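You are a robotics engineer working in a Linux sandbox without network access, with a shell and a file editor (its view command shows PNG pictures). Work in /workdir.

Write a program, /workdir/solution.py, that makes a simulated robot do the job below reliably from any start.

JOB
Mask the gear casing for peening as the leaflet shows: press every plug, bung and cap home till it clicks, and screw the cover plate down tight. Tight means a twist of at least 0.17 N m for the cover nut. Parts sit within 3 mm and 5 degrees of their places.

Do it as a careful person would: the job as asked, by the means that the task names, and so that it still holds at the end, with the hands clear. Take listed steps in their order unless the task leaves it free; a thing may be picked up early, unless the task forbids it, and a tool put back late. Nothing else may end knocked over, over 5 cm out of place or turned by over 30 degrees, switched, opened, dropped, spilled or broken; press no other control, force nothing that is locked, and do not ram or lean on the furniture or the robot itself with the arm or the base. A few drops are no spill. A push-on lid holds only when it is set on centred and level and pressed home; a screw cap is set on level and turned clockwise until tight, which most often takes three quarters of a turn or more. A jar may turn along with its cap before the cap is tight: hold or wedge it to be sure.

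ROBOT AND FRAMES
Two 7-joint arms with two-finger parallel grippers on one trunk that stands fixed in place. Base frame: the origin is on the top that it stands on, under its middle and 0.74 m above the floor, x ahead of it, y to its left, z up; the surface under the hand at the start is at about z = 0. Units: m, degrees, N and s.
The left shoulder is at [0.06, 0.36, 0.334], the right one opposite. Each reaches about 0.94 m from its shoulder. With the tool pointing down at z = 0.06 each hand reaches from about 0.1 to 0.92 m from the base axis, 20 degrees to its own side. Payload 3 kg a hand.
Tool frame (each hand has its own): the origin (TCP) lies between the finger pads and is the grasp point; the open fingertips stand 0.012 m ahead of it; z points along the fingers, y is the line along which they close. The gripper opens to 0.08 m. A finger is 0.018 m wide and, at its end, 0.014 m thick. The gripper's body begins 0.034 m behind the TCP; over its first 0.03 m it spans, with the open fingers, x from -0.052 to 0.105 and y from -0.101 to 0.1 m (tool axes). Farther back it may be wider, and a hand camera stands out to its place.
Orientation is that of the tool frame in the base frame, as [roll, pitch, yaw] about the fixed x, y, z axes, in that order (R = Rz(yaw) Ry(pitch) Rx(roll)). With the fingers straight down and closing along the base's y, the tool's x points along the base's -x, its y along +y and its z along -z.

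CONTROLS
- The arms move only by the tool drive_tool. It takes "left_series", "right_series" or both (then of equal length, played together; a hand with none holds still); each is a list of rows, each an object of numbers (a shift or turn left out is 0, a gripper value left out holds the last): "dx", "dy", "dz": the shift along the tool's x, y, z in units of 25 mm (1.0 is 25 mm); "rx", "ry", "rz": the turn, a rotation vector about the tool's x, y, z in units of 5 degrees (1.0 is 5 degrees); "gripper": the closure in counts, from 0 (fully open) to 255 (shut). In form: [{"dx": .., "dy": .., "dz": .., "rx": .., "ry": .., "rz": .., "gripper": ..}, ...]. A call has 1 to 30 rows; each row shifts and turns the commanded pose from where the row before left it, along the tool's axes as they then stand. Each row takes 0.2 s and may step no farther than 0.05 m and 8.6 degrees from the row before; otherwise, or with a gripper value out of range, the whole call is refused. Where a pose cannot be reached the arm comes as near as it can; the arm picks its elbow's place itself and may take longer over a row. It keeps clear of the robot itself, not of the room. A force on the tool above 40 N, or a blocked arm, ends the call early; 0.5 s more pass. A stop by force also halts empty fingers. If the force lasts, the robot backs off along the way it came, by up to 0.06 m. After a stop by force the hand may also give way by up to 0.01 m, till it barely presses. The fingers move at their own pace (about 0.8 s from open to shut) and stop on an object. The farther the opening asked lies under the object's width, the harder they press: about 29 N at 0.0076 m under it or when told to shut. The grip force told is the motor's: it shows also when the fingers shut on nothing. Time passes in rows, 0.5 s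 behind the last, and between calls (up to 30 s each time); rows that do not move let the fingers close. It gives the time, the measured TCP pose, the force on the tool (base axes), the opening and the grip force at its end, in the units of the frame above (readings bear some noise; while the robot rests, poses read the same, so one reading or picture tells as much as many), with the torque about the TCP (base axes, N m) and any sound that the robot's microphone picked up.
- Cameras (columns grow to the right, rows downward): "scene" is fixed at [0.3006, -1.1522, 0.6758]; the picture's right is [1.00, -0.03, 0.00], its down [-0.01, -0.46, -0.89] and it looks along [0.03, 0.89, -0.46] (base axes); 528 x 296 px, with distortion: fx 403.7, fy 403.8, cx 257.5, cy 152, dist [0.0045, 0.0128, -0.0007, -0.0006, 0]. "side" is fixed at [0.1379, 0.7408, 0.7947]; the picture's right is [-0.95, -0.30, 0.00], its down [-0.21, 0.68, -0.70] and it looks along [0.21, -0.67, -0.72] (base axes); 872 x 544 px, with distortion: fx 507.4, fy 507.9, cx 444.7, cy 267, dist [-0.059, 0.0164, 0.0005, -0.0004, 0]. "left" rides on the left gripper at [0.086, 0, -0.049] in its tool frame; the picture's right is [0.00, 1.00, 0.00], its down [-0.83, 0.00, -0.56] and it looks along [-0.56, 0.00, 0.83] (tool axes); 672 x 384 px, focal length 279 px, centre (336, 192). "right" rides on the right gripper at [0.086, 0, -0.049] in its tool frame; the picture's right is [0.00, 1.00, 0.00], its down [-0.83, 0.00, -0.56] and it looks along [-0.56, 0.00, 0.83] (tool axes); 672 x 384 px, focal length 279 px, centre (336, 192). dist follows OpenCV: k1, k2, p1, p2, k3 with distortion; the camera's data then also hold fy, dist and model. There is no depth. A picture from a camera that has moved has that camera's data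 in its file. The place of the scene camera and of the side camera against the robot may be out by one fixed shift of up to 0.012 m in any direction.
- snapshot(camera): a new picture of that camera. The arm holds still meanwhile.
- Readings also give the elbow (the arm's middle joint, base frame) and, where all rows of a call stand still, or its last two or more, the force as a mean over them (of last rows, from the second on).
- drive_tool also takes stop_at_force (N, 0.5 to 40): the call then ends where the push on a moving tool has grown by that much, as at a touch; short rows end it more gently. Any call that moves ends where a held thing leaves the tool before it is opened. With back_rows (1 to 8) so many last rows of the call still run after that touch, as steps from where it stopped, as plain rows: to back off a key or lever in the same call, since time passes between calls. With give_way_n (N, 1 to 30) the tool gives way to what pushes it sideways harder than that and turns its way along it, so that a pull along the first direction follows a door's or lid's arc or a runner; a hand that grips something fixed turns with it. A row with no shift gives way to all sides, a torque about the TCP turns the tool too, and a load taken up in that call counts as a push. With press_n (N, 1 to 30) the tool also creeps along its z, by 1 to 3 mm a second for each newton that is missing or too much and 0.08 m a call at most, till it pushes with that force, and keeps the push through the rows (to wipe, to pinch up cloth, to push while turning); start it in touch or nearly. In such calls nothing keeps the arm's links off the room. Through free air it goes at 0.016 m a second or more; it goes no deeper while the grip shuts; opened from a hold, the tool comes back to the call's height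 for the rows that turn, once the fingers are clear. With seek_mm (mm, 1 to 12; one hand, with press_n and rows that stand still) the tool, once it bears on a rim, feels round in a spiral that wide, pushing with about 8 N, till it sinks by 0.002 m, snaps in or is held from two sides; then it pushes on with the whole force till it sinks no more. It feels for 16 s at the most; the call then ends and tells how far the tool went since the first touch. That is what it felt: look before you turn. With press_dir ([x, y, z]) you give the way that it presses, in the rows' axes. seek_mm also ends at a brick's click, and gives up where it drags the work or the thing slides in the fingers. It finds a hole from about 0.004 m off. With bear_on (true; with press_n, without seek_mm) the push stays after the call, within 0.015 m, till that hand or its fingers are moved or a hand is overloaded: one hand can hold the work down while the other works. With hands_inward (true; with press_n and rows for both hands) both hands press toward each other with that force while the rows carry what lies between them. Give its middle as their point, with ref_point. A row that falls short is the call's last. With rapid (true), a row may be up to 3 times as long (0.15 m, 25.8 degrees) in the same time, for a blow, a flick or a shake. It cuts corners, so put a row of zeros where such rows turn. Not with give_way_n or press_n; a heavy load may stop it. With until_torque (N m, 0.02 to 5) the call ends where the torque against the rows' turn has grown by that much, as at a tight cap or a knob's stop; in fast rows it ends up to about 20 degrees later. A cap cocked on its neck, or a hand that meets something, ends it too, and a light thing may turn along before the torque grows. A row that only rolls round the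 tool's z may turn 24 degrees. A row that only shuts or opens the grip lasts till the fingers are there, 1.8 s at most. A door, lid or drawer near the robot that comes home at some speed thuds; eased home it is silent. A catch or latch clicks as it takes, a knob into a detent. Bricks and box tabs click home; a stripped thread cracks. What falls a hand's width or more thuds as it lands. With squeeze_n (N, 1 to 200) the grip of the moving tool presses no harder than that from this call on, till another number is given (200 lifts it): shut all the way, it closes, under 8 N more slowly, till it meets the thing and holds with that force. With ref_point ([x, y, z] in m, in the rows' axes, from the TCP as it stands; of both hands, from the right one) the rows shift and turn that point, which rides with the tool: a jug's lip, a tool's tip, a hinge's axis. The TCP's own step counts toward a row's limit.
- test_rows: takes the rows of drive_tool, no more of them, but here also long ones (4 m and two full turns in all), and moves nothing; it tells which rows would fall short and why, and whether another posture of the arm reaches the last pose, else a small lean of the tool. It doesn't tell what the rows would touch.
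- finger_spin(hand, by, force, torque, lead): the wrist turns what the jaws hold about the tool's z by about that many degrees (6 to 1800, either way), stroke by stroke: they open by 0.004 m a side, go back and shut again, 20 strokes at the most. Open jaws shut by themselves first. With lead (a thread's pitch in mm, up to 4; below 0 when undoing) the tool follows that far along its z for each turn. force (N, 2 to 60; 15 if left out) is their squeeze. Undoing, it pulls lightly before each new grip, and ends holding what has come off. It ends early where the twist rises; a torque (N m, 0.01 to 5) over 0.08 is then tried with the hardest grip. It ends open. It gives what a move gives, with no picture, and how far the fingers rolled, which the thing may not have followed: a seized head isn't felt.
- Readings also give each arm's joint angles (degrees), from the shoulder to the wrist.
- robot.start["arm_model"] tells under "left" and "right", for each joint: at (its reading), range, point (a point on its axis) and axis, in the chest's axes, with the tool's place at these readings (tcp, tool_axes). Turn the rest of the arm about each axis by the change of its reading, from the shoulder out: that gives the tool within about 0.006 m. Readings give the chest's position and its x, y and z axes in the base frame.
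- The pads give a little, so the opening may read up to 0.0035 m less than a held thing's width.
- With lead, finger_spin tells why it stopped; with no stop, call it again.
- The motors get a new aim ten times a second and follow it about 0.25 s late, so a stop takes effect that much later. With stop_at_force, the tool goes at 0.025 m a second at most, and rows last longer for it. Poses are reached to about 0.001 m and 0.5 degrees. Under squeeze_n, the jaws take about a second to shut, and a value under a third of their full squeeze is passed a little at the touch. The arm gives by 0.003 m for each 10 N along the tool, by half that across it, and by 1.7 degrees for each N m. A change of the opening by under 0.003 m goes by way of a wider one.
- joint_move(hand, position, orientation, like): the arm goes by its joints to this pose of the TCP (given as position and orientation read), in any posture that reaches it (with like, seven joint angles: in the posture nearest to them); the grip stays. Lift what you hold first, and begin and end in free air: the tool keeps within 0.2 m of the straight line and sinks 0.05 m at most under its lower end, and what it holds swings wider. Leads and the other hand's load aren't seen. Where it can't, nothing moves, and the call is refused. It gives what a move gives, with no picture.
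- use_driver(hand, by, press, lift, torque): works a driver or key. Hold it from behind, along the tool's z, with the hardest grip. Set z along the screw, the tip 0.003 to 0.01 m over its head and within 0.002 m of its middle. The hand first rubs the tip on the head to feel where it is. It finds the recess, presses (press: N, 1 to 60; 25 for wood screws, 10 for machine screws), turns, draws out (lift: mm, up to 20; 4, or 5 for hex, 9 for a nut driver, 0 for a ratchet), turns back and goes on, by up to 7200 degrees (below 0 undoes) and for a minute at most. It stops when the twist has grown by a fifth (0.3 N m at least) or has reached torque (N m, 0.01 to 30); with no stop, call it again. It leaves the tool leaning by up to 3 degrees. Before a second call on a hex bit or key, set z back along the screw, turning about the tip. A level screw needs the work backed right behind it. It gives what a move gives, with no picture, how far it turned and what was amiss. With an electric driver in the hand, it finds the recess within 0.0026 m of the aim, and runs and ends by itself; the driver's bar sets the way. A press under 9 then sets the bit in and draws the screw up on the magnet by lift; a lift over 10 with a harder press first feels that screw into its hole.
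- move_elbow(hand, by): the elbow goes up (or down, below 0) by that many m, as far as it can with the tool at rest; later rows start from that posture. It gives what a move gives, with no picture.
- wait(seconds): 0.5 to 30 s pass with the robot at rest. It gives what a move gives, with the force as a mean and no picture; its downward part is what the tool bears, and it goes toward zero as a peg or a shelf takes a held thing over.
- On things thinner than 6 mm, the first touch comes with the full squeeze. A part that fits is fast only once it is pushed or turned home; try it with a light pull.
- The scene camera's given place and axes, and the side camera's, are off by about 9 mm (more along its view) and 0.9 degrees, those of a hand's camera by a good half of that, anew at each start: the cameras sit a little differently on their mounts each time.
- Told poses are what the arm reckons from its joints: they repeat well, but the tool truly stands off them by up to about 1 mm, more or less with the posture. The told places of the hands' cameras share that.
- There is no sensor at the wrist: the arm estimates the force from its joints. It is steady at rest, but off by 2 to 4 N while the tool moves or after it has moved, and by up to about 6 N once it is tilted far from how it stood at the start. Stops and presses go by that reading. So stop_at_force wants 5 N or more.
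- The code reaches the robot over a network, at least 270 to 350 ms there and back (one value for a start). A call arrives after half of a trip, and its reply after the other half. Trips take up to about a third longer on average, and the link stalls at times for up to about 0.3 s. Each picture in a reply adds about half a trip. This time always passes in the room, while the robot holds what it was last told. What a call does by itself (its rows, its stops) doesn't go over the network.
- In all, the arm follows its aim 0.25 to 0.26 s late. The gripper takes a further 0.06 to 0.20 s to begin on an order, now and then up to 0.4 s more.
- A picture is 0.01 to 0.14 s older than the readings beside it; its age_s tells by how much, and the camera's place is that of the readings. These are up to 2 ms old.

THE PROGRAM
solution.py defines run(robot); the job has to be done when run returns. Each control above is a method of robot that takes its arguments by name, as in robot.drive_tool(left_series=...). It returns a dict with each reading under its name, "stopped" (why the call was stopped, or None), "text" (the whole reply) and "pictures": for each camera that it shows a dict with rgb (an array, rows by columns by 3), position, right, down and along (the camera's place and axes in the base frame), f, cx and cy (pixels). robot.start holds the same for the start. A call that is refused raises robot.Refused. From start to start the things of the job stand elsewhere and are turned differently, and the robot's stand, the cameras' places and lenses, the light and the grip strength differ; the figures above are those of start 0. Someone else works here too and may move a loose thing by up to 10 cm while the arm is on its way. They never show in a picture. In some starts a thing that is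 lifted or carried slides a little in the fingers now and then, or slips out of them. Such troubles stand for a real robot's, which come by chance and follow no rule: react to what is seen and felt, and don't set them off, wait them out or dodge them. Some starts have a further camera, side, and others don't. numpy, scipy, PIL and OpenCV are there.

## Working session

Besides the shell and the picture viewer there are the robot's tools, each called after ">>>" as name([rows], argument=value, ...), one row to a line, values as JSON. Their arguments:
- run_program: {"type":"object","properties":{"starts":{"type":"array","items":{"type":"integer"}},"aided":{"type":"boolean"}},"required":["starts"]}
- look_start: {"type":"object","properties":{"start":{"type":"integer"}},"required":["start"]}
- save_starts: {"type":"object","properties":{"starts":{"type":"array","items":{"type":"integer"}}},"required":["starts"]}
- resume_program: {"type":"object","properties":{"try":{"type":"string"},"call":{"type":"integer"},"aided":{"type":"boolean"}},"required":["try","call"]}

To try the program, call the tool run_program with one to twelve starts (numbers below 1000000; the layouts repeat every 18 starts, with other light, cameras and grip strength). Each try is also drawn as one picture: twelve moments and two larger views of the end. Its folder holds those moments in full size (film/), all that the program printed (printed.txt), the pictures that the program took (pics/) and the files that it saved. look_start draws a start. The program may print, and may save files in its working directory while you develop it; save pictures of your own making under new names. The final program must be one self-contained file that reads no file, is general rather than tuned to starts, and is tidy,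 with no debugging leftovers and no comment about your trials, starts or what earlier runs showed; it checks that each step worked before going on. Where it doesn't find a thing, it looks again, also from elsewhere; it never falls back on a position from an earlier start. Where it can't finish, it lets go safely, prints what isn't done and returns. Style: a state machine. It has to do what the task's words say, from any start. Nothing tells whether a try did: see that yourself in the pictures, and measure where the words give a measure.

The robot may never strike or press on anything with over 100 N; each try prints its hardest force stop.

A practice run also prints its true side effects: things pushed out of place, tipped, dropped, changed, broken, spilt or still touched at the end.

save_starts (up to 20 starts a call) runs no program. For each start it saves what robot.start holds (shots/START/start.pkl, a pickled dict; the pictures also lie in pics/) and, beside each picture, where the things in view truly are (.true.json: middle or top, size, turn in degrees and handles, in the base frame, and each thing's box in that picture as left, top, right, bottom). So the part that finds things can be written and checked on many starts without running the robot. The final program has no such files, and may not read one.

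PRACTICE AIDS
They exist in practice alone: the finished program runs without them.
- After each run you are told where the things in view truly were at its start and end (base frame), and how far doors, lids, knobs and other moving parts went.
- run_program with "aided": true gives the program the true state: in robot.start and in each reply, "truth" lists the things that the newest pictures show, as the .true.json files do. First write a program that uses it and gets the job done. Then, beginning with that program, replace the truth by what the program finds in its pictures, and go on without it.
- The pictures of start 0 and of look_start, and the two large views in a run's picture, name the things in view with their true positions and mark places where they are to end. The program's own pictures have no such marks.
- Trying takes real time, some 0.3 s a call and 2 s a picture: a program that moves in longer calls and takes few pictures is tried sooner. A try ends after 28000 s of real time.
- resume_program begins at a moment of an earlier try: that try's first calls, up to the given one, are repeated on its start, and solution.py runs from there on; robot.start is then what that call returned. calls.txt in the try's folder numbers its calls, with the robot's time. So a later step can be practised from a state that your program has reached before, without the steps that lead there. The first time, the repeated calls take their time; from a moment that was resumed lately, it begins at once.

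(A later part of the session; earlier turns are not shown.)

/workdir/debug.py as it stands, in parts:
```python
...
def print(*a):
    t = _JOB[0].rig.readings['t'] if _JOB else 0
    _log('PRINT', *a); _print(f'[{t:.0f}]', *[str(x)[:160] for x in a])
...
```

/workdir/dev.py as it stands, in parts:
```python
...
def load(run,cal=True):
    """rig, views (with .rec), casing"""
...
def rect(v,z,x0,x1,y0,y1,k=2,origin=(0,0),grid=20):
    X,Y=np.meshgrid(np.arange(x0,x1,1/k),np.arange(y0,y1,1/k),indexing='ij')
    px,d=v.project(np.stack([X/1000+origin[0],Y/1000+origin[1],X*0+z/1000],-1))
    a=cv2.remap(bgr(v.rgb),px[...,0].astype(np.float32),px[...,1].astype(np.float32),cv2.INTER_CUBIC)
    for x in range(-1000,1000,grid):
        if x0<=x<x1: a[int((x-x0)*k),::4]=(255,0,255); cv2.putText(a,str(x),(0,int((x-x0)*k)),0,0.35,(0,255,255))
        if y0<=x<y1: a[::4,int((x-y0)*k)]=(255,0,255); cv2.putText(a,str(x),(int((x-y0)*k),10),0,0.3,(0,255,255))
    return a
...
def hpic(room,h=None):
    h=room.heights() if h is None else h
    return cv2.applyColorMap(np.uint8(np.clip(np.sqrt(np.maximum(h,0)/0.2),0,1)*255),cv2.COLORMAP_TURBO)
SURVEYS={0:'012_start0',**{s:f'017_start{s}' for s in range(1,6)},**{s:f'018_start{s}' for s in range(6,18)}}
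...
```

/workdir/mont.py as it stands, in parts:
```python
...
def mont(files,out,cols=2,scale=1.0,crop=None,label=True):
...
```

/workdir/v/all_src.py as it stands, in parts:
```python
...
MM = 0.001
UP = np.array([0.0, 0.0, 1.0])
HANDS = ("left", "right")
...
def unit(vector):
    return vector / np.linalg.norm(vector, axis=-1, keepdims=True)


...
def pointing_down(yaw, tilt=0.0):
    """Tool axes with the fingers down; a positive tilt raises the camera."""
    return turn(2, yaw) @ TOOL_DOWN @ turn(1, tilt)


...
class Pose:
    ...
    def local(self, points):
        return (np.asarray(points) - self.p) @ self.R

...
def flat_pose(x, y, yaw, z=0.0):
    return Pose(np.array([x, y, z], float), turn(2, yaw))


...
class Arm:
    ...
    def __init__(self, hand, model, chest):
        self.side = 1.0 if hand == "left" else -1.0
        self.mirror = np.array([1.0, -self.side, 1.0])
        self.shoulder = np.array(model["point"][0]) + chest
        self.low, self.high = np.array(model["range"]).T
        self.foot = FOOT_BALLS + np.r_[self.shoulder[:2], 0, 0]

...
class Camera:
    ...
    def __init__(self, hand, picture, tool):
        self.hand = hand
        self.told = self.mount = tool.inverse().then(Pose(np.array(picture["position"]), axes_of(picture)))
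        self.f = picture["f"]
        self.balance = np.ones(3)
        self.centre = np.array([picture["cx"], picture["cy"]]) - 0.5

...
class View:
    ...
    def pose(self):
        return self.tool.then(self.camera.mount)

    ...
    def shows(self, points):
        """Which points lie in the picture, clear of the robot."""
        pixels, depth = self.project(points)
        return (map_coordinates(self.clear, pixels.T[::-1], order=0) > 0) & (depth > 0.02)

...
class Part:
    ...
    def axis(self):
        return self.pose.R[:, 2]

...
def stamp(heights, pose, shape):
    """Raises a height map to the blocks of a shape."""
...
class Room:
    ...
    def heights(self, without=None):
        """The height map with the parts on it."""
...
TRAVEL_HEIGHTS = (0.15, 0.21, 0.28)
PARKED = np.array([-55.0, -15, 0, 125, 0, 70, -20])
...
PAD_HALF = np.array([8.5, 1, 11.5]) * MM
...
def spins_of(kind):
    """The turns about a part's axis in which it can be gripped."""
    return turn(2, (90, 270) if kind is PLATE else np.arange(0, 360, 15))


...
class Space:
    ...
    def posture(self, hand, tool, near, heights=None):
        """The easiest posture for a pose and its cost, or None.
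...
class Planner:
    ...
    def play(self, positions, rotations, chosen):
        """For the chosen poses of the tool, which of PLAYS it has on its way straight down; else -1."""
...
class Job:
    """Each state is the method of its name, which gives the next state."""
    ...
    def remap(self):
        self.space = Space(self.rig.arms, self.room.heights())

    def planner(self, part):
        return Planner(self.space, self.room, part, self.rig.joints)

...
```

```bash
cd /workdir && cat dev.py debug.py t5.py t7.py t8.py ed.py mont.py; ls runs v | head -120
```

```text
import glob,pickle,json,sys,time
_src=''.join(open(f).read() for f in sorted(glob.glob('/workdir/src/*.py')))
open('/workdir/v/all_src.py','w').write(_src)
exec(compile(_src,'/workdir/v/all_src.py','exec'))
from mont import mont
np.set_printoptions(suppress=True,precision=2,linewidth=170)
def tool_of(d,h): return Pose(np.array(d[h+'_position']),Rotation.from_euler('xyz',d[h+'_orientation'],degrees=True).as_matrix())
import PIL.Image,os
class FakeRobot:
    class Refused(Exception): pass
    def __init__(s,n): s.start=pickle.load(open(f'/workdir/shots/{n%18}/start.pkl','rb'))
def load(run,cal=True):
    """rig, views (with .rec), casing"""
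    d=f'/workdir/runs/{run}';n=int(run.split('start')[1]); robot=FakeRobot(n)
    if os.path.exists(d+'/start.pkl'): robot.start=pickle.load(open(d+'/start.pkl','rb'))
    rig=Rig(robot);V=[];casing=None
    files=sorted(f for f in glob.glob(d+'/pics/*.png') if not os.path.basename(f).startswith('000'))
    recs=pickle.load(open(d+'/views.pkl','rb'))
    assert len(files)==len(recs),(len(files),len(recs))
    if cal and os.path.exists(d+'/cal.pkl'):
        c=pickle.load(open(d+'/cal.pkl','rb'));casing=Pose(*c['casing'])
        for h in HANDS: rig.cameras[h].mount=Pose(*c['mounts'][h])
    class Lazy(list):
        def __getitem__(s,i):
            if isinstance(i,slice): return [s[j] for j in range(len(s))[i]]
            v=list.__getitem__(s,i)
            if isinstance(v,tuple):
                f,r=v; rig.readings.update(r['readings'])
                v=rig.view(r['hand'],dict(r['picture'],rgb=np.array(PIL.Image.open(f).convert('RGB'))));v.rec=r;s[i]=v
            return v
        def __iter__(s): return (s[i] for i in range(len(s)))
    V=Lazy(zip(files,recs));V.recs=recs
    V.first=[rig.view(h,robot.start['pictures'][h]) for h in HANDS]
    return rig,V,casing
def outline_on(rgb,mask,col=(255,0,255),s=1):
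    a=cv2.resize(rgb,None,fx=s,fy=s,interpolation=cv2.INTER_CUBIC) if s!=1 else rgb.copy()
    m=cv2.resize(mask.astype(np.float32),None,fx=s,fy=s,interpolation=cv2.INTER_LINEAR)>0.5
    cs,_=cv2.findContours(m.astype(np.uint8),cv2.RETR_LIST,cv2.CHAIN_APPROX_NONE); cv2.drawContours(a,cs,-1,col,1); return a
def bgr(a): return np.ascontiguousarray(a[...,::-1])
def truth(s):
    T={}
    for f in glob.glob(f'/workdir/shots/{s}/pics/*.true.json'):
        for t in json.load(open(f))['things']: T[(t['name'],tuple(t['centre']))]=t
    return list(T.values())
KIND={k.name:k for k in KINDS}
def rect(v,z,x0,x1,y0,y1,k=2,origin=(0,0),grid=20):
    X,Y=np.meshgrid(np.arange(x0,x1,1/k),np.arange(y0,y1,1/k),indexing='ij')
    px,d=v.project(np.stack([X/1000+origin[0],Y/1000+origin[1],X*0+z/1000],-1))
    a=cv2.remap(bgr(v.rgb),px[...,0].astype(np.float32),px[...,1].astype(np.float32),cv2.INTER_CUBIC)
    for x in range(-1000,1000,grid):
        if x0<=x<x1: a[int((x-x0)*k),::4]=(255,0,255); cv2.putText(a,str(x),(0,int((x-x0)*k)),0,0.35,(0,255,255))
        if y0<=x<y1: a[::4,int((x-y0)*k)]=(255,0,255); cv2.putText(a,str(x),(int((x-y0)*k),10),0,0.3,(0,255,255))
    return a
def compare(room,s):
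    T=truth(s);used=set();out=[]
    for t in T:
        c=[(np.linalg.norm(p.pose.p-t['centre']),i) for i,p in enumerate(room.loose) if p.kind.name==t['name']]
        d,i=min(c) if c else (1,None)
        if d>0.02: out.append(f"MISS {t['name']} {t['centre']} t{t['tilt']}"); continue
        used.add(i);p=room.loose[i];e=(p.pose.p-t['centre'])*1000
        if d>0.0035 or abs(p.tilt-t['tilt'])>6: out.append(f"{t['name']} {t['centre']} e{np.round(e,1)} t{t['tilt']}/{p.tilt:.0f} n{len(p.sights)}")
    for i,p in enumerate(room.loose):
        if i not in used: out.append(f"extra {p.kind.name} {np.round(p.pose.p*1000)} t{p.tilt:.0f} n{len(p.sights)}")
    return out
def hpic(room,h=None):
    h=room.heights() if h is None else h
    return cv2.applyColorMap(np.uint8(np.clip(np.sqrt(np.maximum(h,0)/0.2),0,1)*255),cv2.COLORMAP_TURBO)
SURVEYS={0:'012_start0',**{s:f'017_start{s}' for s in range(1,6)},**{s:f'018_start{s}' for s in range(6,18)}}
def surveyed(s):
    rig,V,casing=load(SURVEYS[s]); vs=V[-14:]
    vs.sort(key=lambda v:v.tool.p[2]>0.25); vs=vs[:6]+V.first+vs[6:]
    room=Room();room.casing=casing;ok=room.furnish(vs);room.surveyed=True
    room.detect(vs);room.detect_plate(vs)
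    return rig,room,vs,ok


# ======================= development harness (not part of the final program)
import pickle as _pickle, time as _time, traceback as _tb
np.set_printoptions(suppress=True, precision=1, linewidth=200)
_L = []
_VIEWS = []
_JOB = []
def _log(*a):
    _L.append(' '.join(str(x) for x in a))
def _flush():
    open('log.txt', 'w').write('\n'.join(_L) + '\n')
    _pickle.dump(_VIEWS, open('views.pkl', 'wb'))
_print = print
def print(*a):
    t = _JOB[0].rig.readings['t'] if _JOB else 0
    _log('PRINT', *a); _print(f'[{t:.0f}]', *[str(x)[:160] for x in a])
_call = Rig.call
_N = [0]
def _mm(v): return np.array(v) * 1000
def _TGT(self, h, k, control):
    return np.array(k['position']) if control == 'joint_move' else reduce(Pose.then, map(step_of, k[h + '_series']), self.aims[h]).p
def _wrapcall(self, control, **k):
    h = k.get('hand') or k.get('camera') or ('left' if 'left_series' in k else 'right' if 'right_series' in k else None)
    try:
        r = _call(self, control, **k)
    except Halted as e:
        _log('   REFUSED', control, h, str(e)[:300]); raise
    _N[0] += 1
    if self.readings['t'] > (260 if _STOP else 1500): _print('WATCHDOG'); raise SystemError
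    R = self.readings
    if control == 'snapshot':
        _VIEWS.append(dict(n=_N[0], hand=h, state=_JOB[1], picture={a: b for a, b in r['pictures'][h].items() if a != 'rgb'},
                           readings={a: b for a, b in R.items() if a not in ('pictures', 'arm_model', 'text')}))
        _log(f'  {_N[0]} snapshot {h}')
    elif control != 'wait':
        extra = [l.replace('; the commanded pose is now the measured one', '').replace('stopped in row', 'STOP').replace(' hand)', ')').replace('tool went since the first touch', 'went')[:150] for l in r['text'].split('\n') if l and not l.startswith(('left_', 'right_', 'chest', 't:', 'left joints', 'right joints', 'stops so far'))]
        opts = {a: (round(b, 2) if isinstance(b, float) else b) for a, b in k.items() if a not in ('hand', 'position', 'orientation', 'like', 'left_series', 'right_series', 'press_dir')}
        n = len(k.get(h + '_series', [])) if h else 0
        drift = ''
        if control == 'joint_move': drift = 'd%.0f' % abs(np.array(k['like']) - R[h + '_joint angles']).max()
        _log(f"  {_N[0]} t{R['t']:.1f} {control[:5]}{n or ''} {h[0]}", _mm(R[h + '_position']), 'q', np.round(R[h + '_joint angles']).astype(int), drift,
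             'F', np.array(R[h + '_ft_force']), 'g%.1f/%.0f' % (R[h + '_gripper_width'] * 1000, R[h + '_gripper_force']), 'e', _mm(R[h + '_position'] - _TGT(self, h, k, control)), opts or '', *extra)
    return r
Rig.call = _wrapcall
def _wrapstate(name):
    f = getattr(Job, name)
    def g(self):
        _JOB[:] = [self, name]
        if name in _STOP: raise SystemError
        _log(name.upper(), self.part.kind.name if self.part and name not in ('choose', 'search') else '')
        t = _time.process_time(); s = f(self)
        if name in ('survey', 'search', 'examine'):
            _log('  casing', _mm(self.room.casing.p), round(heading(self.room.casing.R[:, 0]), 2))
            for p in self.room.loose:
                if name != 'examine' or np.linalg.norm(p.pose.p - self.part.pose.p) < 0.11:
                    _log('   ', p.kind.name, _mm(p.pose.p), 't%.0f n%d' % (p.tilt, len(p.sights)), '%.1f' % p.proof if p.proof else '')
        if name == 'survey':
            _pickle.dump(dict(casing=(self.room.casing.p, self.room.casing.R), mounts={h: (c.mount.p, c.mount.R) for h, c in self.rig.cameras.items()}), open('cal.pkl', 'wb'))
        if name in ('choose', 'approach') and self.plan and s in (State.APPROACH, State.GRIP):
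            pl = self.plan; gr = pl.part.pose.inverse().then(pl.pick.tool)
            _log('  plan', pl.hand, pl.part.kind.name, _mm(pl.part.pose.p), 't%.0f' % pl.part.tilt, '->', _mm(pl.target.p), 'cost %.1f %.1f %.1f' % (pl.cost, pl.pick.cost, pl.place.cost),
                 'th%.0f o%.1f z%.1f w%.0f' % (angle_between(-gr.R[:, 2], UP), np.hypot(*gr.p[:2]) * 1000, (gr.p[2] + pl.part.kind.length / 2) * 1000, (pl.pick.opening - pl.part.kind.width) * 1000), 'cpu %.1f' % (_time.process_time() - t))
        if name in ('grip', 'carry') and self.held is not None:
            _log('  held', _mm(self.held.p), 'lean %.1f %.1f' % (np.degrees(np.arctan2(self.held.R[0, 2], -self.held.R[2, 2])), np.degrees(self.held.R[1, 2])), 'shift' if name == 'carry' else '', _mm(self.shift) if name == 'carry' and self.plan.seat else '')
            if name == 'carry': _VIEWS[-1]['held'] = (self.part.kind.name, self.held.p, self.held.R)
        return s
    setattr(Job, name, g)
for _s in State:
    if _s is not State.DONE: _wrapstate(_s.name.lower())
def _spy(owner, name, fmt):
    f = getattr(owner, name) if owner else globals()[name]
    def g(*a, **k):
        r = f(*a, **k); _log('   ', name, fmt(a, r)); return r
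    if owner: setattr(owner, name, g)
    else: globals()[name] = g
_spy(Job, 'stroke', lambda a, r: (round(r[0]), r[1], a[0].rig.readings[a[0].hand + '_torque'][2]))
_spy(None, 'calibrate', lambda a, r: r[1])
_spy(Room, 'in_hand', lambda a, r: r is not None)
_spy(Room, 'shows_at', lambda a, r: (a[2].name, r))
def run(robot):
    try:
        _pickle.dump({a: b for a, b in dict(robot.start).items() if a != 'truth'}, open('start.pkl', 'wb'))
        Job(robot).run()
    except SystemError:
        pass
    except Exception:
        _log(_tb.format_exc()); _print(_tb.format_exc()[-900:])
    finally:
        _flush()
from dev import *
def one(s):
    cv2.setNumThreads(1)
    t=time.time();rig,room,vs,ok=surveyed(s)
    out=compare(room,s)
    for p in room.loose:
        if p.kind is PLATE: p.sights=[0,0]
    pickle.dump(dict(casing=(room.casing.p,room.casing.R),ground=room.ground.astype(np.float16),barred=room.barred,parts=[(p.kind.name,p.pose.p,p.pose.R,len(p.sights),p.proof) for p in room.loose]),open(f'v/room{s}.pkl','wb'))
    cv2.imwrite(f'v/h{s}.png',hpic(room)[::3,300:1650:3])
    return f'{s} {"" if ok else "NOSTAND"} n{len(room.loose)} {time.time()-t:.0f}s '+' | '.join(out)
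if __name__=='__main__':
    from multiprocessing import Pool
    for o in Pool(2).imap(one,[int(a) for a in sys.argv[1:]] or range(18)): print(o,flush=True)
from dev import *
import os
def room_of(s):
    f=f'v/room{s}.pkl'
    cams,V,c=load_cal(s); r=Room(); r.casing=c
    r.furnish(V); r.detect(V); r.detect_plate(V); return r
for s in map(int,sys.argv[1:]):
    st=pickle.load(open(f'shots/{s}/start.pkl','rb'))
    arms={h:Arm(h,st['arm_model'][h],np.array(st['chest position'])) for h in HANDS}
    r=room_of(s); J={h:PARKED for h in HANDS}
    print('start',s)
    for seat0 in r.seats:
        seats=[x for x in r.seats if x.kind is seat0.kind and not x.done]
        parts=sorted([p for p in r.loose if p.kind is seat0.kind],key=lambda p:-p.tilt)
        t=time.time(); sp=Space(arms,r.heights()); pl=None
        for p in parts:
            P=Planner(sp,r,p,J); pl=P.plan([(x,r.seat_pose(x),0) for x in seats])
            if pl: break
            pl2=P.plan(P.free_spots())
            print('   no plan',p.kind.name,np.round(p.pose.p*1000),round(p.tilt),'relay',pl2 and (pl2.cost,pl2.target.p))
        if not pl: continue
        g=p.pose.inverse().then(pl.pick.tool); t1=time.time()
        rt=[sp.route(pl.hand,a,b,PARKED) for a,b in((J[pl.hand],pl.pick.above),(pl.pick.above,pl.place.above))]
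        print(f"{p.kind.name:11s}",np.round(p.pose.p*1000),'t%3.0f'%p.tilt,pl.hand[0],'c%.1f %.1f %.1f'%(pl.cost,pl.pick.cost,pl.place.cost),'th%.0f'%angle_between(-g.R[:,2],UP),'o%.1f z%.1f'%(np.hypot(*g.p[:2])*1000,(g.p[2]+p.kind.length/2)*1000),'w%.0f'%((pl.pick.opening-p.kind.width)*1000),np.round(pl.pick.above).astype(int),np.round(pl.place.above).astype(int),[x and len(x) for x in rt],'%.1fs %.1f'%(t1-t,time.time()-t1))
        pl.seat.done=True; r.loose.remove(p); r.fitted.append(Part(p.kind,pl.target))
        J={h:pl.place.above if h==pl.hand else PARKED for h in HANDS}
from dev import *
st=pickle.load(open('shots/0/start.pkl','rb'))
arms={h:Arm(h,st['arm_model'][h],np.array(st['chest position'])) for h in HANDS}
def closest(hand,q,other=PARKED):
    a=arms[hand];b=arms[other_hand(hand)]
    B=a.balls(np.array(q,float))[0]
    sets={'foot':a.foot,'mast':MAST_BALLS,'foot2':b.foot,'arm2':np.c_[b.balls(other)[0],BALL_RADIUS]}
    out=[]
    for n,S in sets.items():
        g=np.linalg.norm(B[:,None]-S[None,:,:3],axis=-1)-BALL_RADIUS[:,None]-S[:,3]
        if n=='foot': g[:8]=1
        i,j=np.unravel_index(g.argmin(),g.shape); out.append(f'{n} {g.min()*1000:.0f} b{i}/{j} {np.round(B[i]*1000)}')
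    print(q,*out,sep='\n    ')
if __name__=='__main__':
  for q in ([26,66,59,97,-38,40,-59],[30,48,51,100,-15,40,-69],[23,62,64,99,-36,45,-58],[21,36,47,100,-15,46,-64]): closest('left',q)
def sub(f,a,b,n=1):
    f='/workdir/src/'+f
    s=open(f).read(); assert a in s,(f,a); open(f,'w').write(s.replace(a,b,n))
def cut(f,a,z,b):
    """replace from start of a up to start of z"""
    f='/workdir/src/'+f
    s=open(f).read(); i=s.index(a); j=len(s) if z is None else s.index(z,i); open(f,'w').write(s[:i]+b+s[j:])
import sys,cv2,numpy as np,os
def mont(files,out,cols=2,scale=1.0,crop=None,label=True):
    ims=[]
    for f in files:
        a=cv2.imread(f) if isinstance(f,str) else f
        if crop: a=a[crop[1]:crop[3],crop[0]:crop[2]]
        if scale!=1: a=cv2.resize(a,None,fx=scale,fy=scale,interpolation=cv2.INTER_CUBIC if scale>1 else cv2.INTER_AREA)
        a=np.ascontiguousarray(a)
        if isinstance(f,str) and label: cv2.putText(a,os.path.basename(f)[:-4],(4,16),0,0.5,(255,0,255),1)
        ims.append(a)
    h=max(a.shape[0] for a in ims);w=max(a.shape[1] for a in ims)
    ims=[cv2.copyMakeBorder(a,0,h-a.shape[0]+2,0,w-a.shape[1]+2,0) for a in ims]
    while len(ims)%cols: ims.append(np.zeros_like(ims[0]))
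    cv2.imwrite(out,np.vstack([np.hstack(ims[i:i+cols]) for i in range(0,len(ims),cols)]))
if __name__=='__main__':
    import argparse
    p=argparse.ArgumentParser();p.add_argument('f',nargs='+');p.add_argument('-o',default='v/m.png');p.add_argument('-c',type=int,default=2);p.add_argument('-s',type=float,default=1);p.add_argument('-r',type=int,nargs=4)
    a=p.parse_args();mont(a.f,a.o,a.c,a.s,a.r)
runs:
002_start0
003_start0
004_start0
005_start0
006_start0
007_start0
008_start0
009_start0
010_start0
010_start13
010_start17
010_start2
010_start3
010_start5
010_start6
010_start8
011_start13
012_start0
013_start0
014_start1
014_start2
014_start3
014_start4
014_start5
014_start6
015_start0
016_start0
017_start1
017_start2
017_start3
017_start4
017_start5
017_start6
018_start10
018_start11
018_start12
018_start13
018_start14
018_start15
018_start16
018_start17
018_start6
018_start7
018_start8
018_start9

v:
a.png
all_src.py
b.png
cal.pkl
g0.png
g1.png
g2.png
h0.png
h1.png
h10.png
h11.png
h12.png
h13.png
h14.png
h15.png
h16.png
h17.png
h2.png
h3.png
h4.png
h5.png
h6.png
h7.png
h8.png
h9.png
l.txt
m.png
m2.png
m3.png
room0.pkl
room1.pkl
room10.pkl
room11.pkl
room12.pkl
room13.pkl
room14.pkl
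room15.pkl
room16.pkl
room17.pkl
room2.pkl
room3.pkl
room4.pkl
room5.pkl
room6.pkl
room7.pkl
room8.pkl
room9.pkl
```

View /workdir/start0/pics/000_side.png

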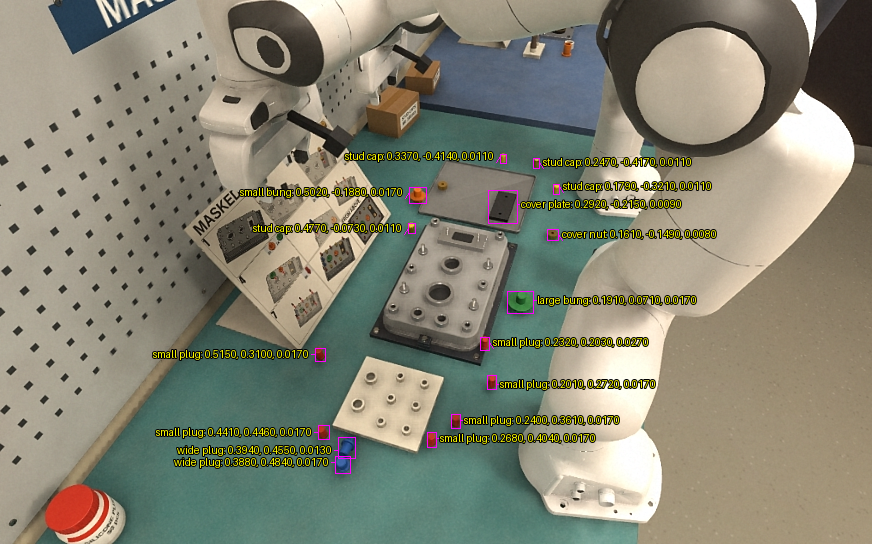

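```bash
cd /workdir && python3 - <<'EOF'
s=open('t7.py').read()
s=s.replace("""    J=Job.__new__(Job); R=Rig; 
    globals()['Rig']=lambda r:r
    J.__init__(FakeRig(s)); globals()['Rig']=R
""","""    import dev; dev.Rig=lambda r:r
    J=Job(FakeRig(s))
""")
open('t7.py','w').write(s)
EOF
export OMP_NUM_THREADS=1 OPENBLAS_NUM_THREADS=1; timeout 570 python3 t7.py
```

```text
start 0 38s worst 7s done 16 LEFT ['stud cap [ 178. -322.   11.] t0']
   wide plug   [394. 454.  13.] t 73 l  c7.1 3.1 0.5 th70 o4.5 z27.2 w8 [1, 1] 1.2s
start 1 49s worst 8s done 15 LEFT ['small plug [466. 287.  19.] t96', 'wide plug [489. 232.  10.] t101']
   small plug  [513. 182.  16.] t  0 r RELAY [ 420. -500.   17.] t0 c3.0 0.4 0.9 th14 o0.0 z30.2 w18 [1, 3] 3.0s
start 2 41s worst 5s done 16 LEFT ['wide plug [474. 377.  10.] t103']
   small plug  [335. 653.   8.] t 98 l  c7.0 1.2 1.0 th49 o10.5 z31.7 w10 [1, 2] 1.5s
start 3 42s worst 7s done 16 LEFT ['small plug [222. 296.  16.] t0']
start 4 29s worst 3s done 17 LEFT []
   cover nut   [423.  45.   7.] t  1 r  c5.3 2.9 0.2 th7 o4.5 z15.4 w8 [1, 1] 0.5s
   small plug  [342. 586.   8.] t 97 l  c8.1 2.4 0.3 th70 o10.5 z30.2 w10 [2, 3] 1.0s
start 5 40s worst 5s done 14 LEFT ['small plug [170. 263.   7.] t96', 'small plug [218. 268.  11.] t109', 'wide plug [472. 351.  10.] t101']
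   small plug  [202. 340.  16.] t  0 r  c7.7 5.2 0.4 th21 o3.0 z30.2 w10 [2, 2] 3.5s
start 6 20s worst 4s done 14 LEFT ['cover nut [ 138. -245.    8.] t1', 'cover nut [ 577. -268.    8.] t1', 'cover plate [ 443. -296.    8.] t1']
start 7 34s worst 6s done 15 LEFT ['small plug [201. 199.   7.] t97', 'small plug [338. 347.  19.] t96']
start 8 22s worst 3s done 17 LEFT []
start 9 44s worst 6s done 16 LEFT ['small plug [213. 296.  16.] t1']
start 10 29s worst 7s done 16 LEFT ['wide plug [238. 437.  10.] t100']
   cover plate [ 285. -292.    8.] t  1 l  c6.8 3.3 0.8 th14 o0.0 z15.1 w8 [2, 1] 0.4s
start 11 34s worst 6s done 16 LEFT ['small plug [276. 256.  11.] t115']
   small plug  [495. 253.  16.] t  0 l RELAY [440. 450.  17.] t0 c2.7 0.7 0.4 th14 o0.0 z28.7 w14 [1, 1] 2.6s
   wide plug   [459. 270.  10.] t102 l RELAY [520. 350.  14.] t65 c9.6 1.4 0.4 th70 o10.5 z31.7 w14 [1, 1] 1.4s
   small plug  [428. 345.   8.] t 97 l  c8.4 1.8 1.5 th63 o10.5 z30.2 w10 [1, 3] 0.9s
start 12 31s worst 6s done 15 LEFT ['stud cap [ 182. -183.    8.] t86', 'stud cap [ 135. -264.   11.] t0']
   small plug  [324. 430.   8.] t 97 l  c7.9 2.2 1.0 th49 o10.5 z31.7 w10 [1, 2] 1.3s
start 13 24s worst 5s done 14 LEFT ['cover nut [ 281. -275.    7.] t0', 'cover nut [ 393. -327.    8.] t1', 'cover plate [159. 126.   3.] t3']
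   wide plug   [201. 276.  16.] t  2 r  c9.8 6.2 0.3 th28 o3.0 z39.2 w8 [2, 2] 1.7s
   stud cap    [ 508. -233.    7.] t 90 r  c7.1 1.6 1.5 th63 o9.0 z15.1 w10 [1, 2] 1.3s
start 14 26s worst 3s done 16 LEFT ['small plug [209. 228.   8.] t98']
start 15 22s worst 4s done 16 LEFT ['stud cap [ 273. -121.    8.] t87']
start 16 20s worst 2s done 16 LEFT ['wide plug [241. 406.  10.] t101']
   cover plate [ 292. -165.    9.] t  0 l  c6.0 3.1 1.2 th0 o0.0 z13.6 w8 [1, 1] 0.4s
   small plug  [217. 435.  16.] t  0 l RELAY [520. 460.  17.] t0 c4.4 1.4 0.4 th49 o0.0 z31.7 w14 [1, 1] 2.3s
   stud cap    [ 510. -106.    6.] t 90 r  c8.6 1.4 3.2 th70 o9.0 z13.6 w10 [1, 1] 0.7s
   small plug  [210. 169.   8.] t 98 r RELAY [ 420. -400.   11.] t62 c11.4 3.7 0.6 th70 o10.5 z28.7 w8 [1, 1] 0.9s
start 17 14s worst 2s done 14 LEFT ['cover nut [ 306. -215.    8.] t2', 'cover nut [ 449. -382.   12.] t1', 'cover plate [ 506. -529.    4.] t3']
   small plug  [212.   5.   7.] t 96 r RELAY [ 370. -550.   11.] t62 c11.6 3.5 0.7 th70 o10.5 z30.2 w14 [1, 1] 0.9s
```

```bash
cd /workdir && cat extra_test.py; cat runs/016_start0/printed.txt | head -120; ls runs/016_start0
```

```text
import re as _re
def run(robot):
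    job = Job(robot); rig = job.rig; _JOB[:] = [job, 'x']
    out = []
    def row(a, b):
        return dict(zip(ROW_NAMES, np.r_[(b.p - a.p) @ a.R / ROW_SHIFT, np.degrees(to_rotvec(a.R.T @ b.R)) / ROW_TURN].tolist()))
    def test(hand, poses, tag):
        ps = [rig.aims[hand]] + poses
        r = robot.test_rows(**{hand + '_series': [row(a, b) for a, b in zip(ps, ps[1:])]})
        out.append((tag, hand, rig.joints, [(p.p, p.R) for p in ps], r['text']))
    def at(hand, pose):
        q, _ = job.space.posture(hand, pose, rig.joints[hand]); job.go(hand, q)
    for hand in HANDS:
        tool = rig.tool(hand)
        rig.glide(hand, Pose(np.array([min(tool.p[0], 0.42), tool.p[1], max(tool.p[2], 0.34)]), tool.R))
    try:
        axis = np.array([0.06, -0.36, 0])
        for hand in ('left',):
            at(hand, Pose(np.array([0.30, -0.28, 0.2]), pointing_down(200, 0)))
            rig.drive(hand, [closure(0.024)])
            for az, z, tilt in product((0, 22, 45, 68), (0.015, 0.05, 0.09, 0.13, 0.18), (0, -20, -45)):
                d = turn(2, az)[:, 0]; R = pointing_down(az + 180, tilt)
                test(hand, [Pose(axis + d * 0.24 + UP * z, R), Pose(axis + d * 0.05 + UP * z, R)], ('foot', az, z, tilt))
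        for hand in ('left',):
            at(hand, Pose(np.array([0.2, -0.1, 0.2]), pointing_down(180, 0)))
            for az, z, tilt in product((0, -25, -50, 40), (0.015, 0.05, 0.09, 0.15), (0, -20, -45)):
                d = turn(2, az)[:, 0]; R = pointing_down(az + 180, tilt)
                test(hand, [Pose(d * 0.22 + UP * z, R), Pose(d * 0.02 + UP * z, R)], ('mast', az, z, tilt))
    except Exception:
        _print(_tb.format_exc()[-900:])
    _pickle.dump(out, open('tests.pkl', 'wb')); _flush()
calls.txt
film
film.png
log.txt
pics
printed.txt
solution.py
tests.pkl
views.pkl
```

```bash
cd /workdir && cat > t16.py <<'EOF'
from t7 import *
ims=[]
for s in map(int,sys.argv[1:]):
    J=job_of(s); r=J.room; h=r.heights()
    stamp(h, flat_pose(0, 0, 0), MAST_SHAPE)
    for arm in J.rig.arms.values(): stamp(h, flat_pose(*arm.shoulder[:2], 0), FOOT_SHAPE)
    a=hpic(r,h)[::-1,::-1][100:,200:1500].copy()
    a=cv2.resize(a,None,fx=0.5,fy=0.5,interpolation=cv2.INTER_AREA)
    for p in r.loose:
        x=(800-p.pose.p[0]*1000-100)/2; y=(950-p.pose.p[1]*1000-200)/2
        if p.tilt>30: cv2.arrowedLine(a,(int(y),int(x)),(int(y-p.axis[1]*25),int(x-p.axis[0]*25)),(255,255,255),1,tipLength=0.3)
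    cv2.putText(a,str(s),(5,20),0,0.7,(255,255,255),2); ims.append(a)
mont(ims,'v/m.png',2)
EOF
python3 t16.py 1 2 5 6 7 10 13 17
```

```text
(no output)
```

View /workdir/v/m.png

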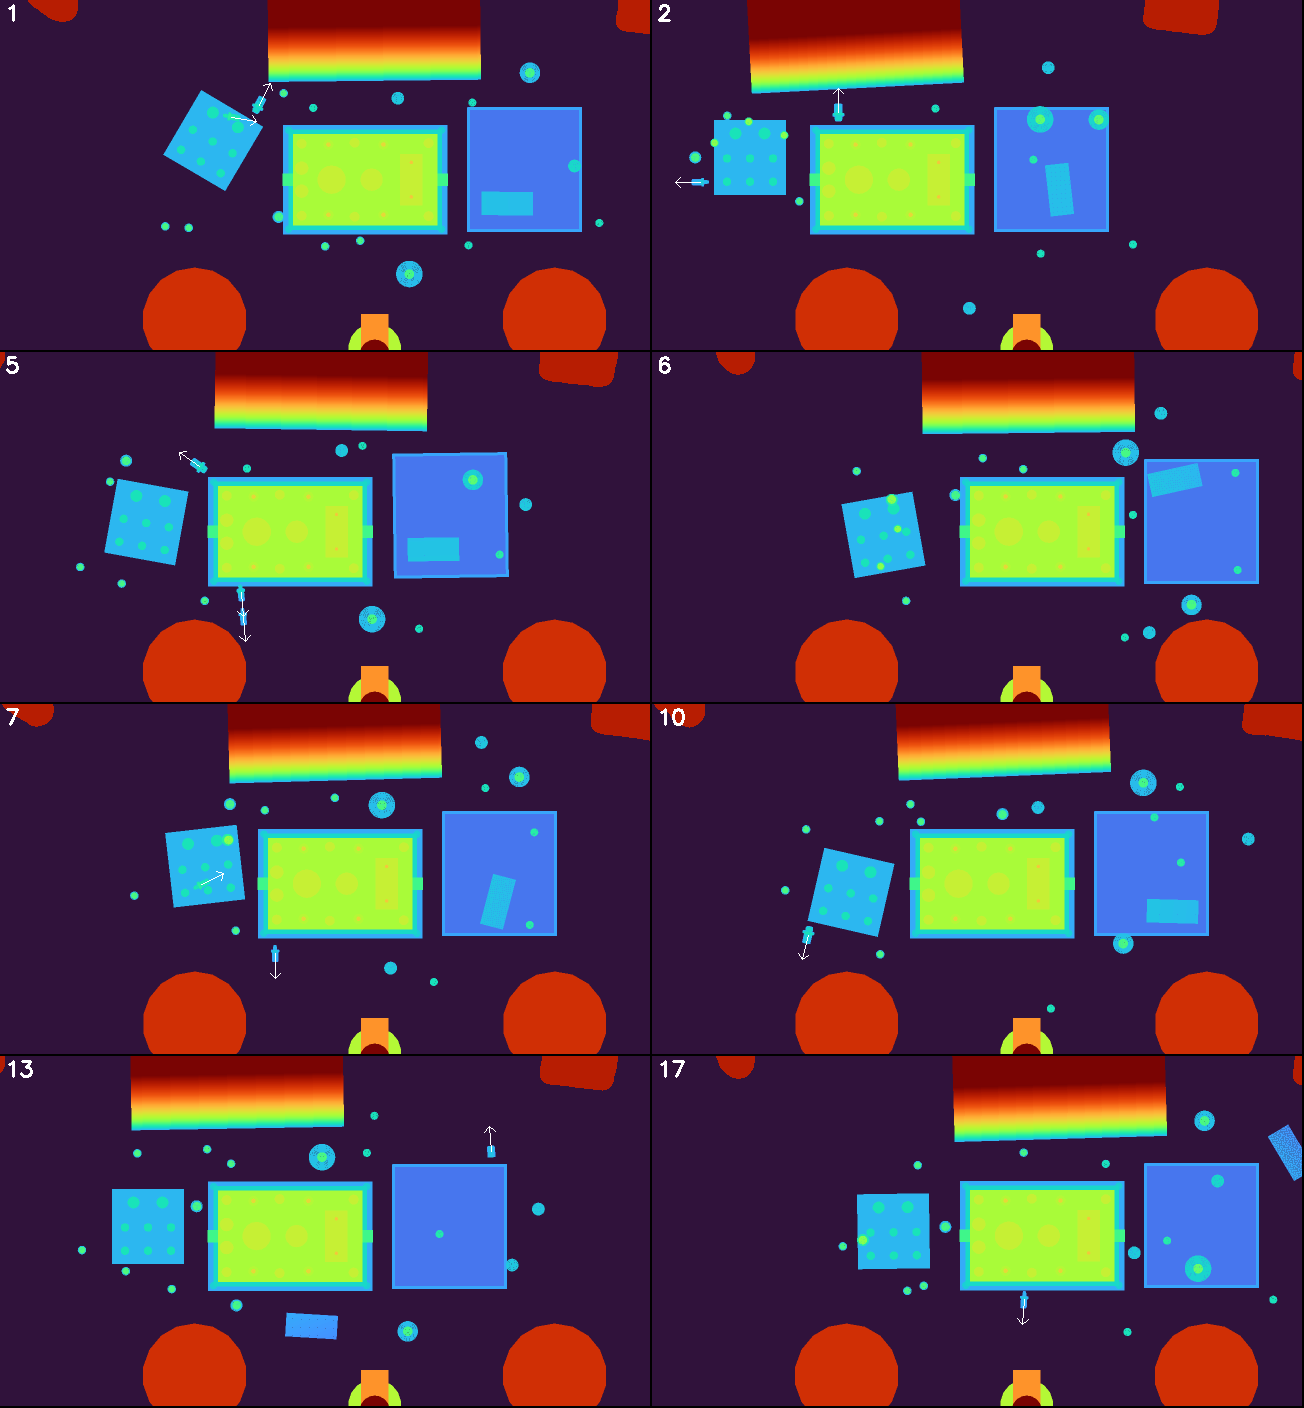

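```bash
cd /workdir && python3 - <<'EOF'
import pickle,re
T=pickle.load(open('runs/016_start0/tests.pkl','rb'))
print(T[0][4])
for tag,h,j,ps,t in T[:60]:
    m=re.findall(r'row (\d)[^\n]*?short by ([\d.]+)',t)
    print(tag[1:], [(a,round(50+float(b)*1000)) for a,b in m], end=' | ')
EOF
```

```text
left hand would fall short: row 2 (row 2: the arm would meet the robot's body; short by 0.104 m and 0.0 degrees; no clear posture reaches the last pose from here)
(0, 0.015, 0) [('2', 154)] | (0, 0.015, -20) [('2', 145)] | (0, 0.015, -45) [('1', 79)] | (0, 0.05, 0) [('2', 191)] | (0, 0.05, -20) [('2', 145)] | (0, 0.05, -45) [('1', 70)] | (0, 0.09, 0) [('2', 240)] | (0, 0.09, -20) [('2', 169)] | (0, 0.09, -45) [('1', 64)] | (0, 0.13, 0) [('1', 62)] | (0, 0.13, -20) [('2', 181)] | (0, 0.13, -45) [('1', 60)] | (0, 0.18, 0) [('1', 59)] | (0, 0.18, -20) [('2', 167)] | (0, 0.18, -45) [('1', 58)] | (22, 0.015, 0) [('2', 155)] | (22, 0.015, -20) [('2', 138)] | (22, 0.015, -45) [('2', 109)] | (22, 0.05, 0) [('2', 178)] | (22, 0.05, -20) [('2', 138)] | (22, 0.05, -45) [('2', 118)] | (22, 0.09, 0) [('2', 203)] | (22, 0.09, -20) [('2', 141)] | (22, 0.09, -45) [('2', 118)] | (22, 0.13, 0) [('2', 190)] | (22, 0.13, -20) [('2', 120)] | (22, 0.13, -45) [('2', 118)] | (22, 0.18, 0) [('2', 191)] | (22, 0.18, -20) [('2', 145)] | (22, 0.18, -45) [('2', 84)] | (45, 0.015, 0) [('2', 157)] | (45, 0.015, -20) [('2', 139)] | (45, 0.015, -45) [('2', 111)] | (45, 0.05, 0) [('2', 181)] | (45, 0.05, -20) [('2', 139)] | (45, 0.05, -45) [('2', 120)] | (45, 0.09, 0) [('2', 192)] | (45, 0.09, -20) [('2', 138)] | (45, 0.09, -45) [('2', 120)] | (45, 0.13, 0) [('2', 195)] | (45, 0.13, -20) [('2', 123)] | (45, 0.13, -45) [('2', 120)] | (45, 0.18, 0) [('2', 197)] | (45, 0.18, -20) [('2', 142)] | (45, 0.18, -45)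 [('2', 84)] | (68, 0.015, 0) [('2', 157)] | (68, 0.015, -20) [('2', 138)] | (68, 0.015, -45) [('2', 109)] | (68, 0.05, 0) [('2', 164)] | (68, 0.05, -20) [('2', 138)] | (68, 0.05, -45) [('2', 120)] | (68, 0.09, 0) [('2', 179)] | (68, 0.09, -20) [('2', 138)] | (68, 0.09, -45) [('2', 120)] | (68, 0.13, 0) [('2', 181)] | (68, 0.13, -20) [('2', 117)] | (68, 0.13, -45) [('2', 120)] | (68, 0.18, 0) [('2', 182)] | (68, 0.18, -20) [('2', 127)] | (68, 0.18, -45) [('2', 84)] | 
```

```bash
cd /workdir && cat > t17.py <<'EOF'
from t7 import *
def diag(a):
    s,xy=a
    J=job_of(s); r=J.room; J.remap()
    p=min(r.loose,key=lambda p:np.linalg.norm(p.pose.p[:2]*1000-xy))
    P=J.planner(p); out=[f'{s} {p.kind.name} {np.round(p.pose.p*1000)} t{p.tilt:.0f}']
    kind=p.kind; low,high,_=kind.handle-kind.length/2
    line=np.outer(np.arange(low + MM / 4, high, MM / 2), UP)
    res={}
    for tilt in range(-140,141,7):
        G=[]
        for side,rise in product(np.arange(-12,13,1.5),np.arange(-5,30,1.5)):
            tool = Pose(np.array([side * MM, 0, low + rise * MM]), pointing_down(0, tilt))
            if (abs(tool.local(line)) < PAD_HALF).all(1).sum() / 2>5: G.append(tool)
        frames=p.pose.R@spins_of(kind); ok={}
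        for g in G:
            pos,rot=frames@g.p+p.pose.p,frames@g.R
            lv=P.play(pos,rot,np.arange(len(pos)))
            for i in np.nonzero(lv>=0)[0]:
                if lv[i]>ok.get(i,(-1,))[0]: ok[i]=(lv[i],Pose(pos[i],rot[i]))
        t=''
        for i,(lv,tool) in ok.items():
            c=[J.space.posture(h,tool,PARKED,TRAVEL_HEIGHTS)[1] for h in HANDS]
            t+=f' {lv}'+''.join(h[0] for h,x in zip(HANDS,c) if x<np.inf)
        if t: out.append(f'{tilt}:{t}')
    return ' | '.join(out)
if __name__=='__main__':
    from multiprocessing import Pool
    L=[(0,(178,-322)),(1,(466,287)),(1,(489,232)),(2,(474,377)),(3,(222,296)),(5,(170,263)),(5,(218,268)),(5,(472,351)),(6,(138,-245)),(6,(443,-296)),(7,(201,199)),(7,(338,347)),(9,(213,296)),(10,(238,437)),(11,(276,256)),(12,(182,-183)),(12,(135,-264)),(13,(159,126)),(14,(209,228)),(15,(273,-121)),(16,(241,406)),(17,(506,-529))]
    for o in Pool(2).imap(diag,L): print(o,flush=True)
EOF
export OMP_NUM_THREADS=1 OPENBLAS_NUM_THREADS=1; timeout 570 python3 t17.py
```

```text
0 stud cap [ 178. -322.   11.] t0
1 small plug [466. 287.  19.] t96
1 wide plug [489. 232.  10.] t101 | -105: 1lr | -98: 1lr
2 wide plug [474. 377.  10.] t103 | -98: 0l
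3 small plug [222. 296.  16.] t0 | -14: 1 0r | -7: 0r 2 1 0 | 0: 1 2 0 | 7: 2 1 0 | 14: 1r 0r | 21: 1r | 28: 0r
5 small plug [170. 263.   7.] t96
5 small plug [218. 268.  11.] t109
5 wide plug [472. 351.  10.] t101 | 112: 0lr
6 cover nut [ 138. -245.    8.] t1 | -28: 3l 2l 2l | -21: 2l 0l | 49: 0r 0 | 56: 1 0 1r
6 cover plate [ 443. -296.    8.] t1
7 small plug [201. 199.   7.] t97 | 98: 2 | 105: 1r
7 small plug [338. 347.  19.] t96
9 small plug [213. 296.  16.] t1 | -7: 2 2 0 2 | 0: 3 3 1 2 1 | 7: 0 0 1
10 wide plug [238. 437.  10.] t100 | -119: 1 | -112: 3 | -105: 3 | -98: 1 | 105: 0 | 112: 1 | 119: 2 | 126: 1 | 133: 1
11 small plug [276. 256.  11.] t115 | -133: 1r | -126: 2r | -119: 2r | -112: 3r 0r | -105: 2lr | -98: 0 | -91: 0 | 91: 0 | 98: 0 | 105: 2l | 112: 3r 0r | 119: 2r | 126: 2r | 133: 1r | 140: 0r
12 stud cap [ 182. -183.    8.] t86 | -84: 1l | -77: 0lr | 77: 0r | 84: 1l
12 stud cap [ 135. -264.   11.] t0
13 cover plate [159. 126.   3.] t3
14 small plug [209. 228.   8.] t98 | -91: 2l | -84: 1
15 stud cap [ 273. -121.    8.] t87 | -112: 1l | -105: 2lr | -98: 2l | -91: 0l | 105: 2lr | 112: 3l | 119: 3l | 126: 1l
16 wide plug [241. 406.  10.] t101 | -98: 0
17 cover plate [ 506. -529.    4.] t3
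```

```bash
cd /workdir && cat > t18.py <<'EOF'
from dev import *
L=[(1,(466,287,19)),(1,(489,232,10)),(7,(338,347,19)),(5,(195,265,9)),(6,(443,-296,8)),(2,(474,377,10)),(15,(273,-121,8)),(11,(276,256,11))]
ims=[]
for s,p in L:
    rig,V,c=load(SURVEYS[s]); vs=V[-14:]+V.first; p=np.array(p)/1000
    vs=[v for v in vs if v.shows(p[None])[0]]
    vs.sort(key=lambda v:np.linalg.norm(v.pose.p-p)/max(unit(v.pose.p-p)[2],.1)**2)
    for v in vs[:2]:
        a=rect(v,p[2]*1000,-70,70,-70,70,2.5,p[:2],1000)[::-1,::-1].copy(); cv2.putText(a,str(s),(5,20),0,0.7,(255,0,255),2); ims.append(a)
mont(ims,'v/m.png',4)
EOF
python3 t18.py
```

```text
(no output)
```

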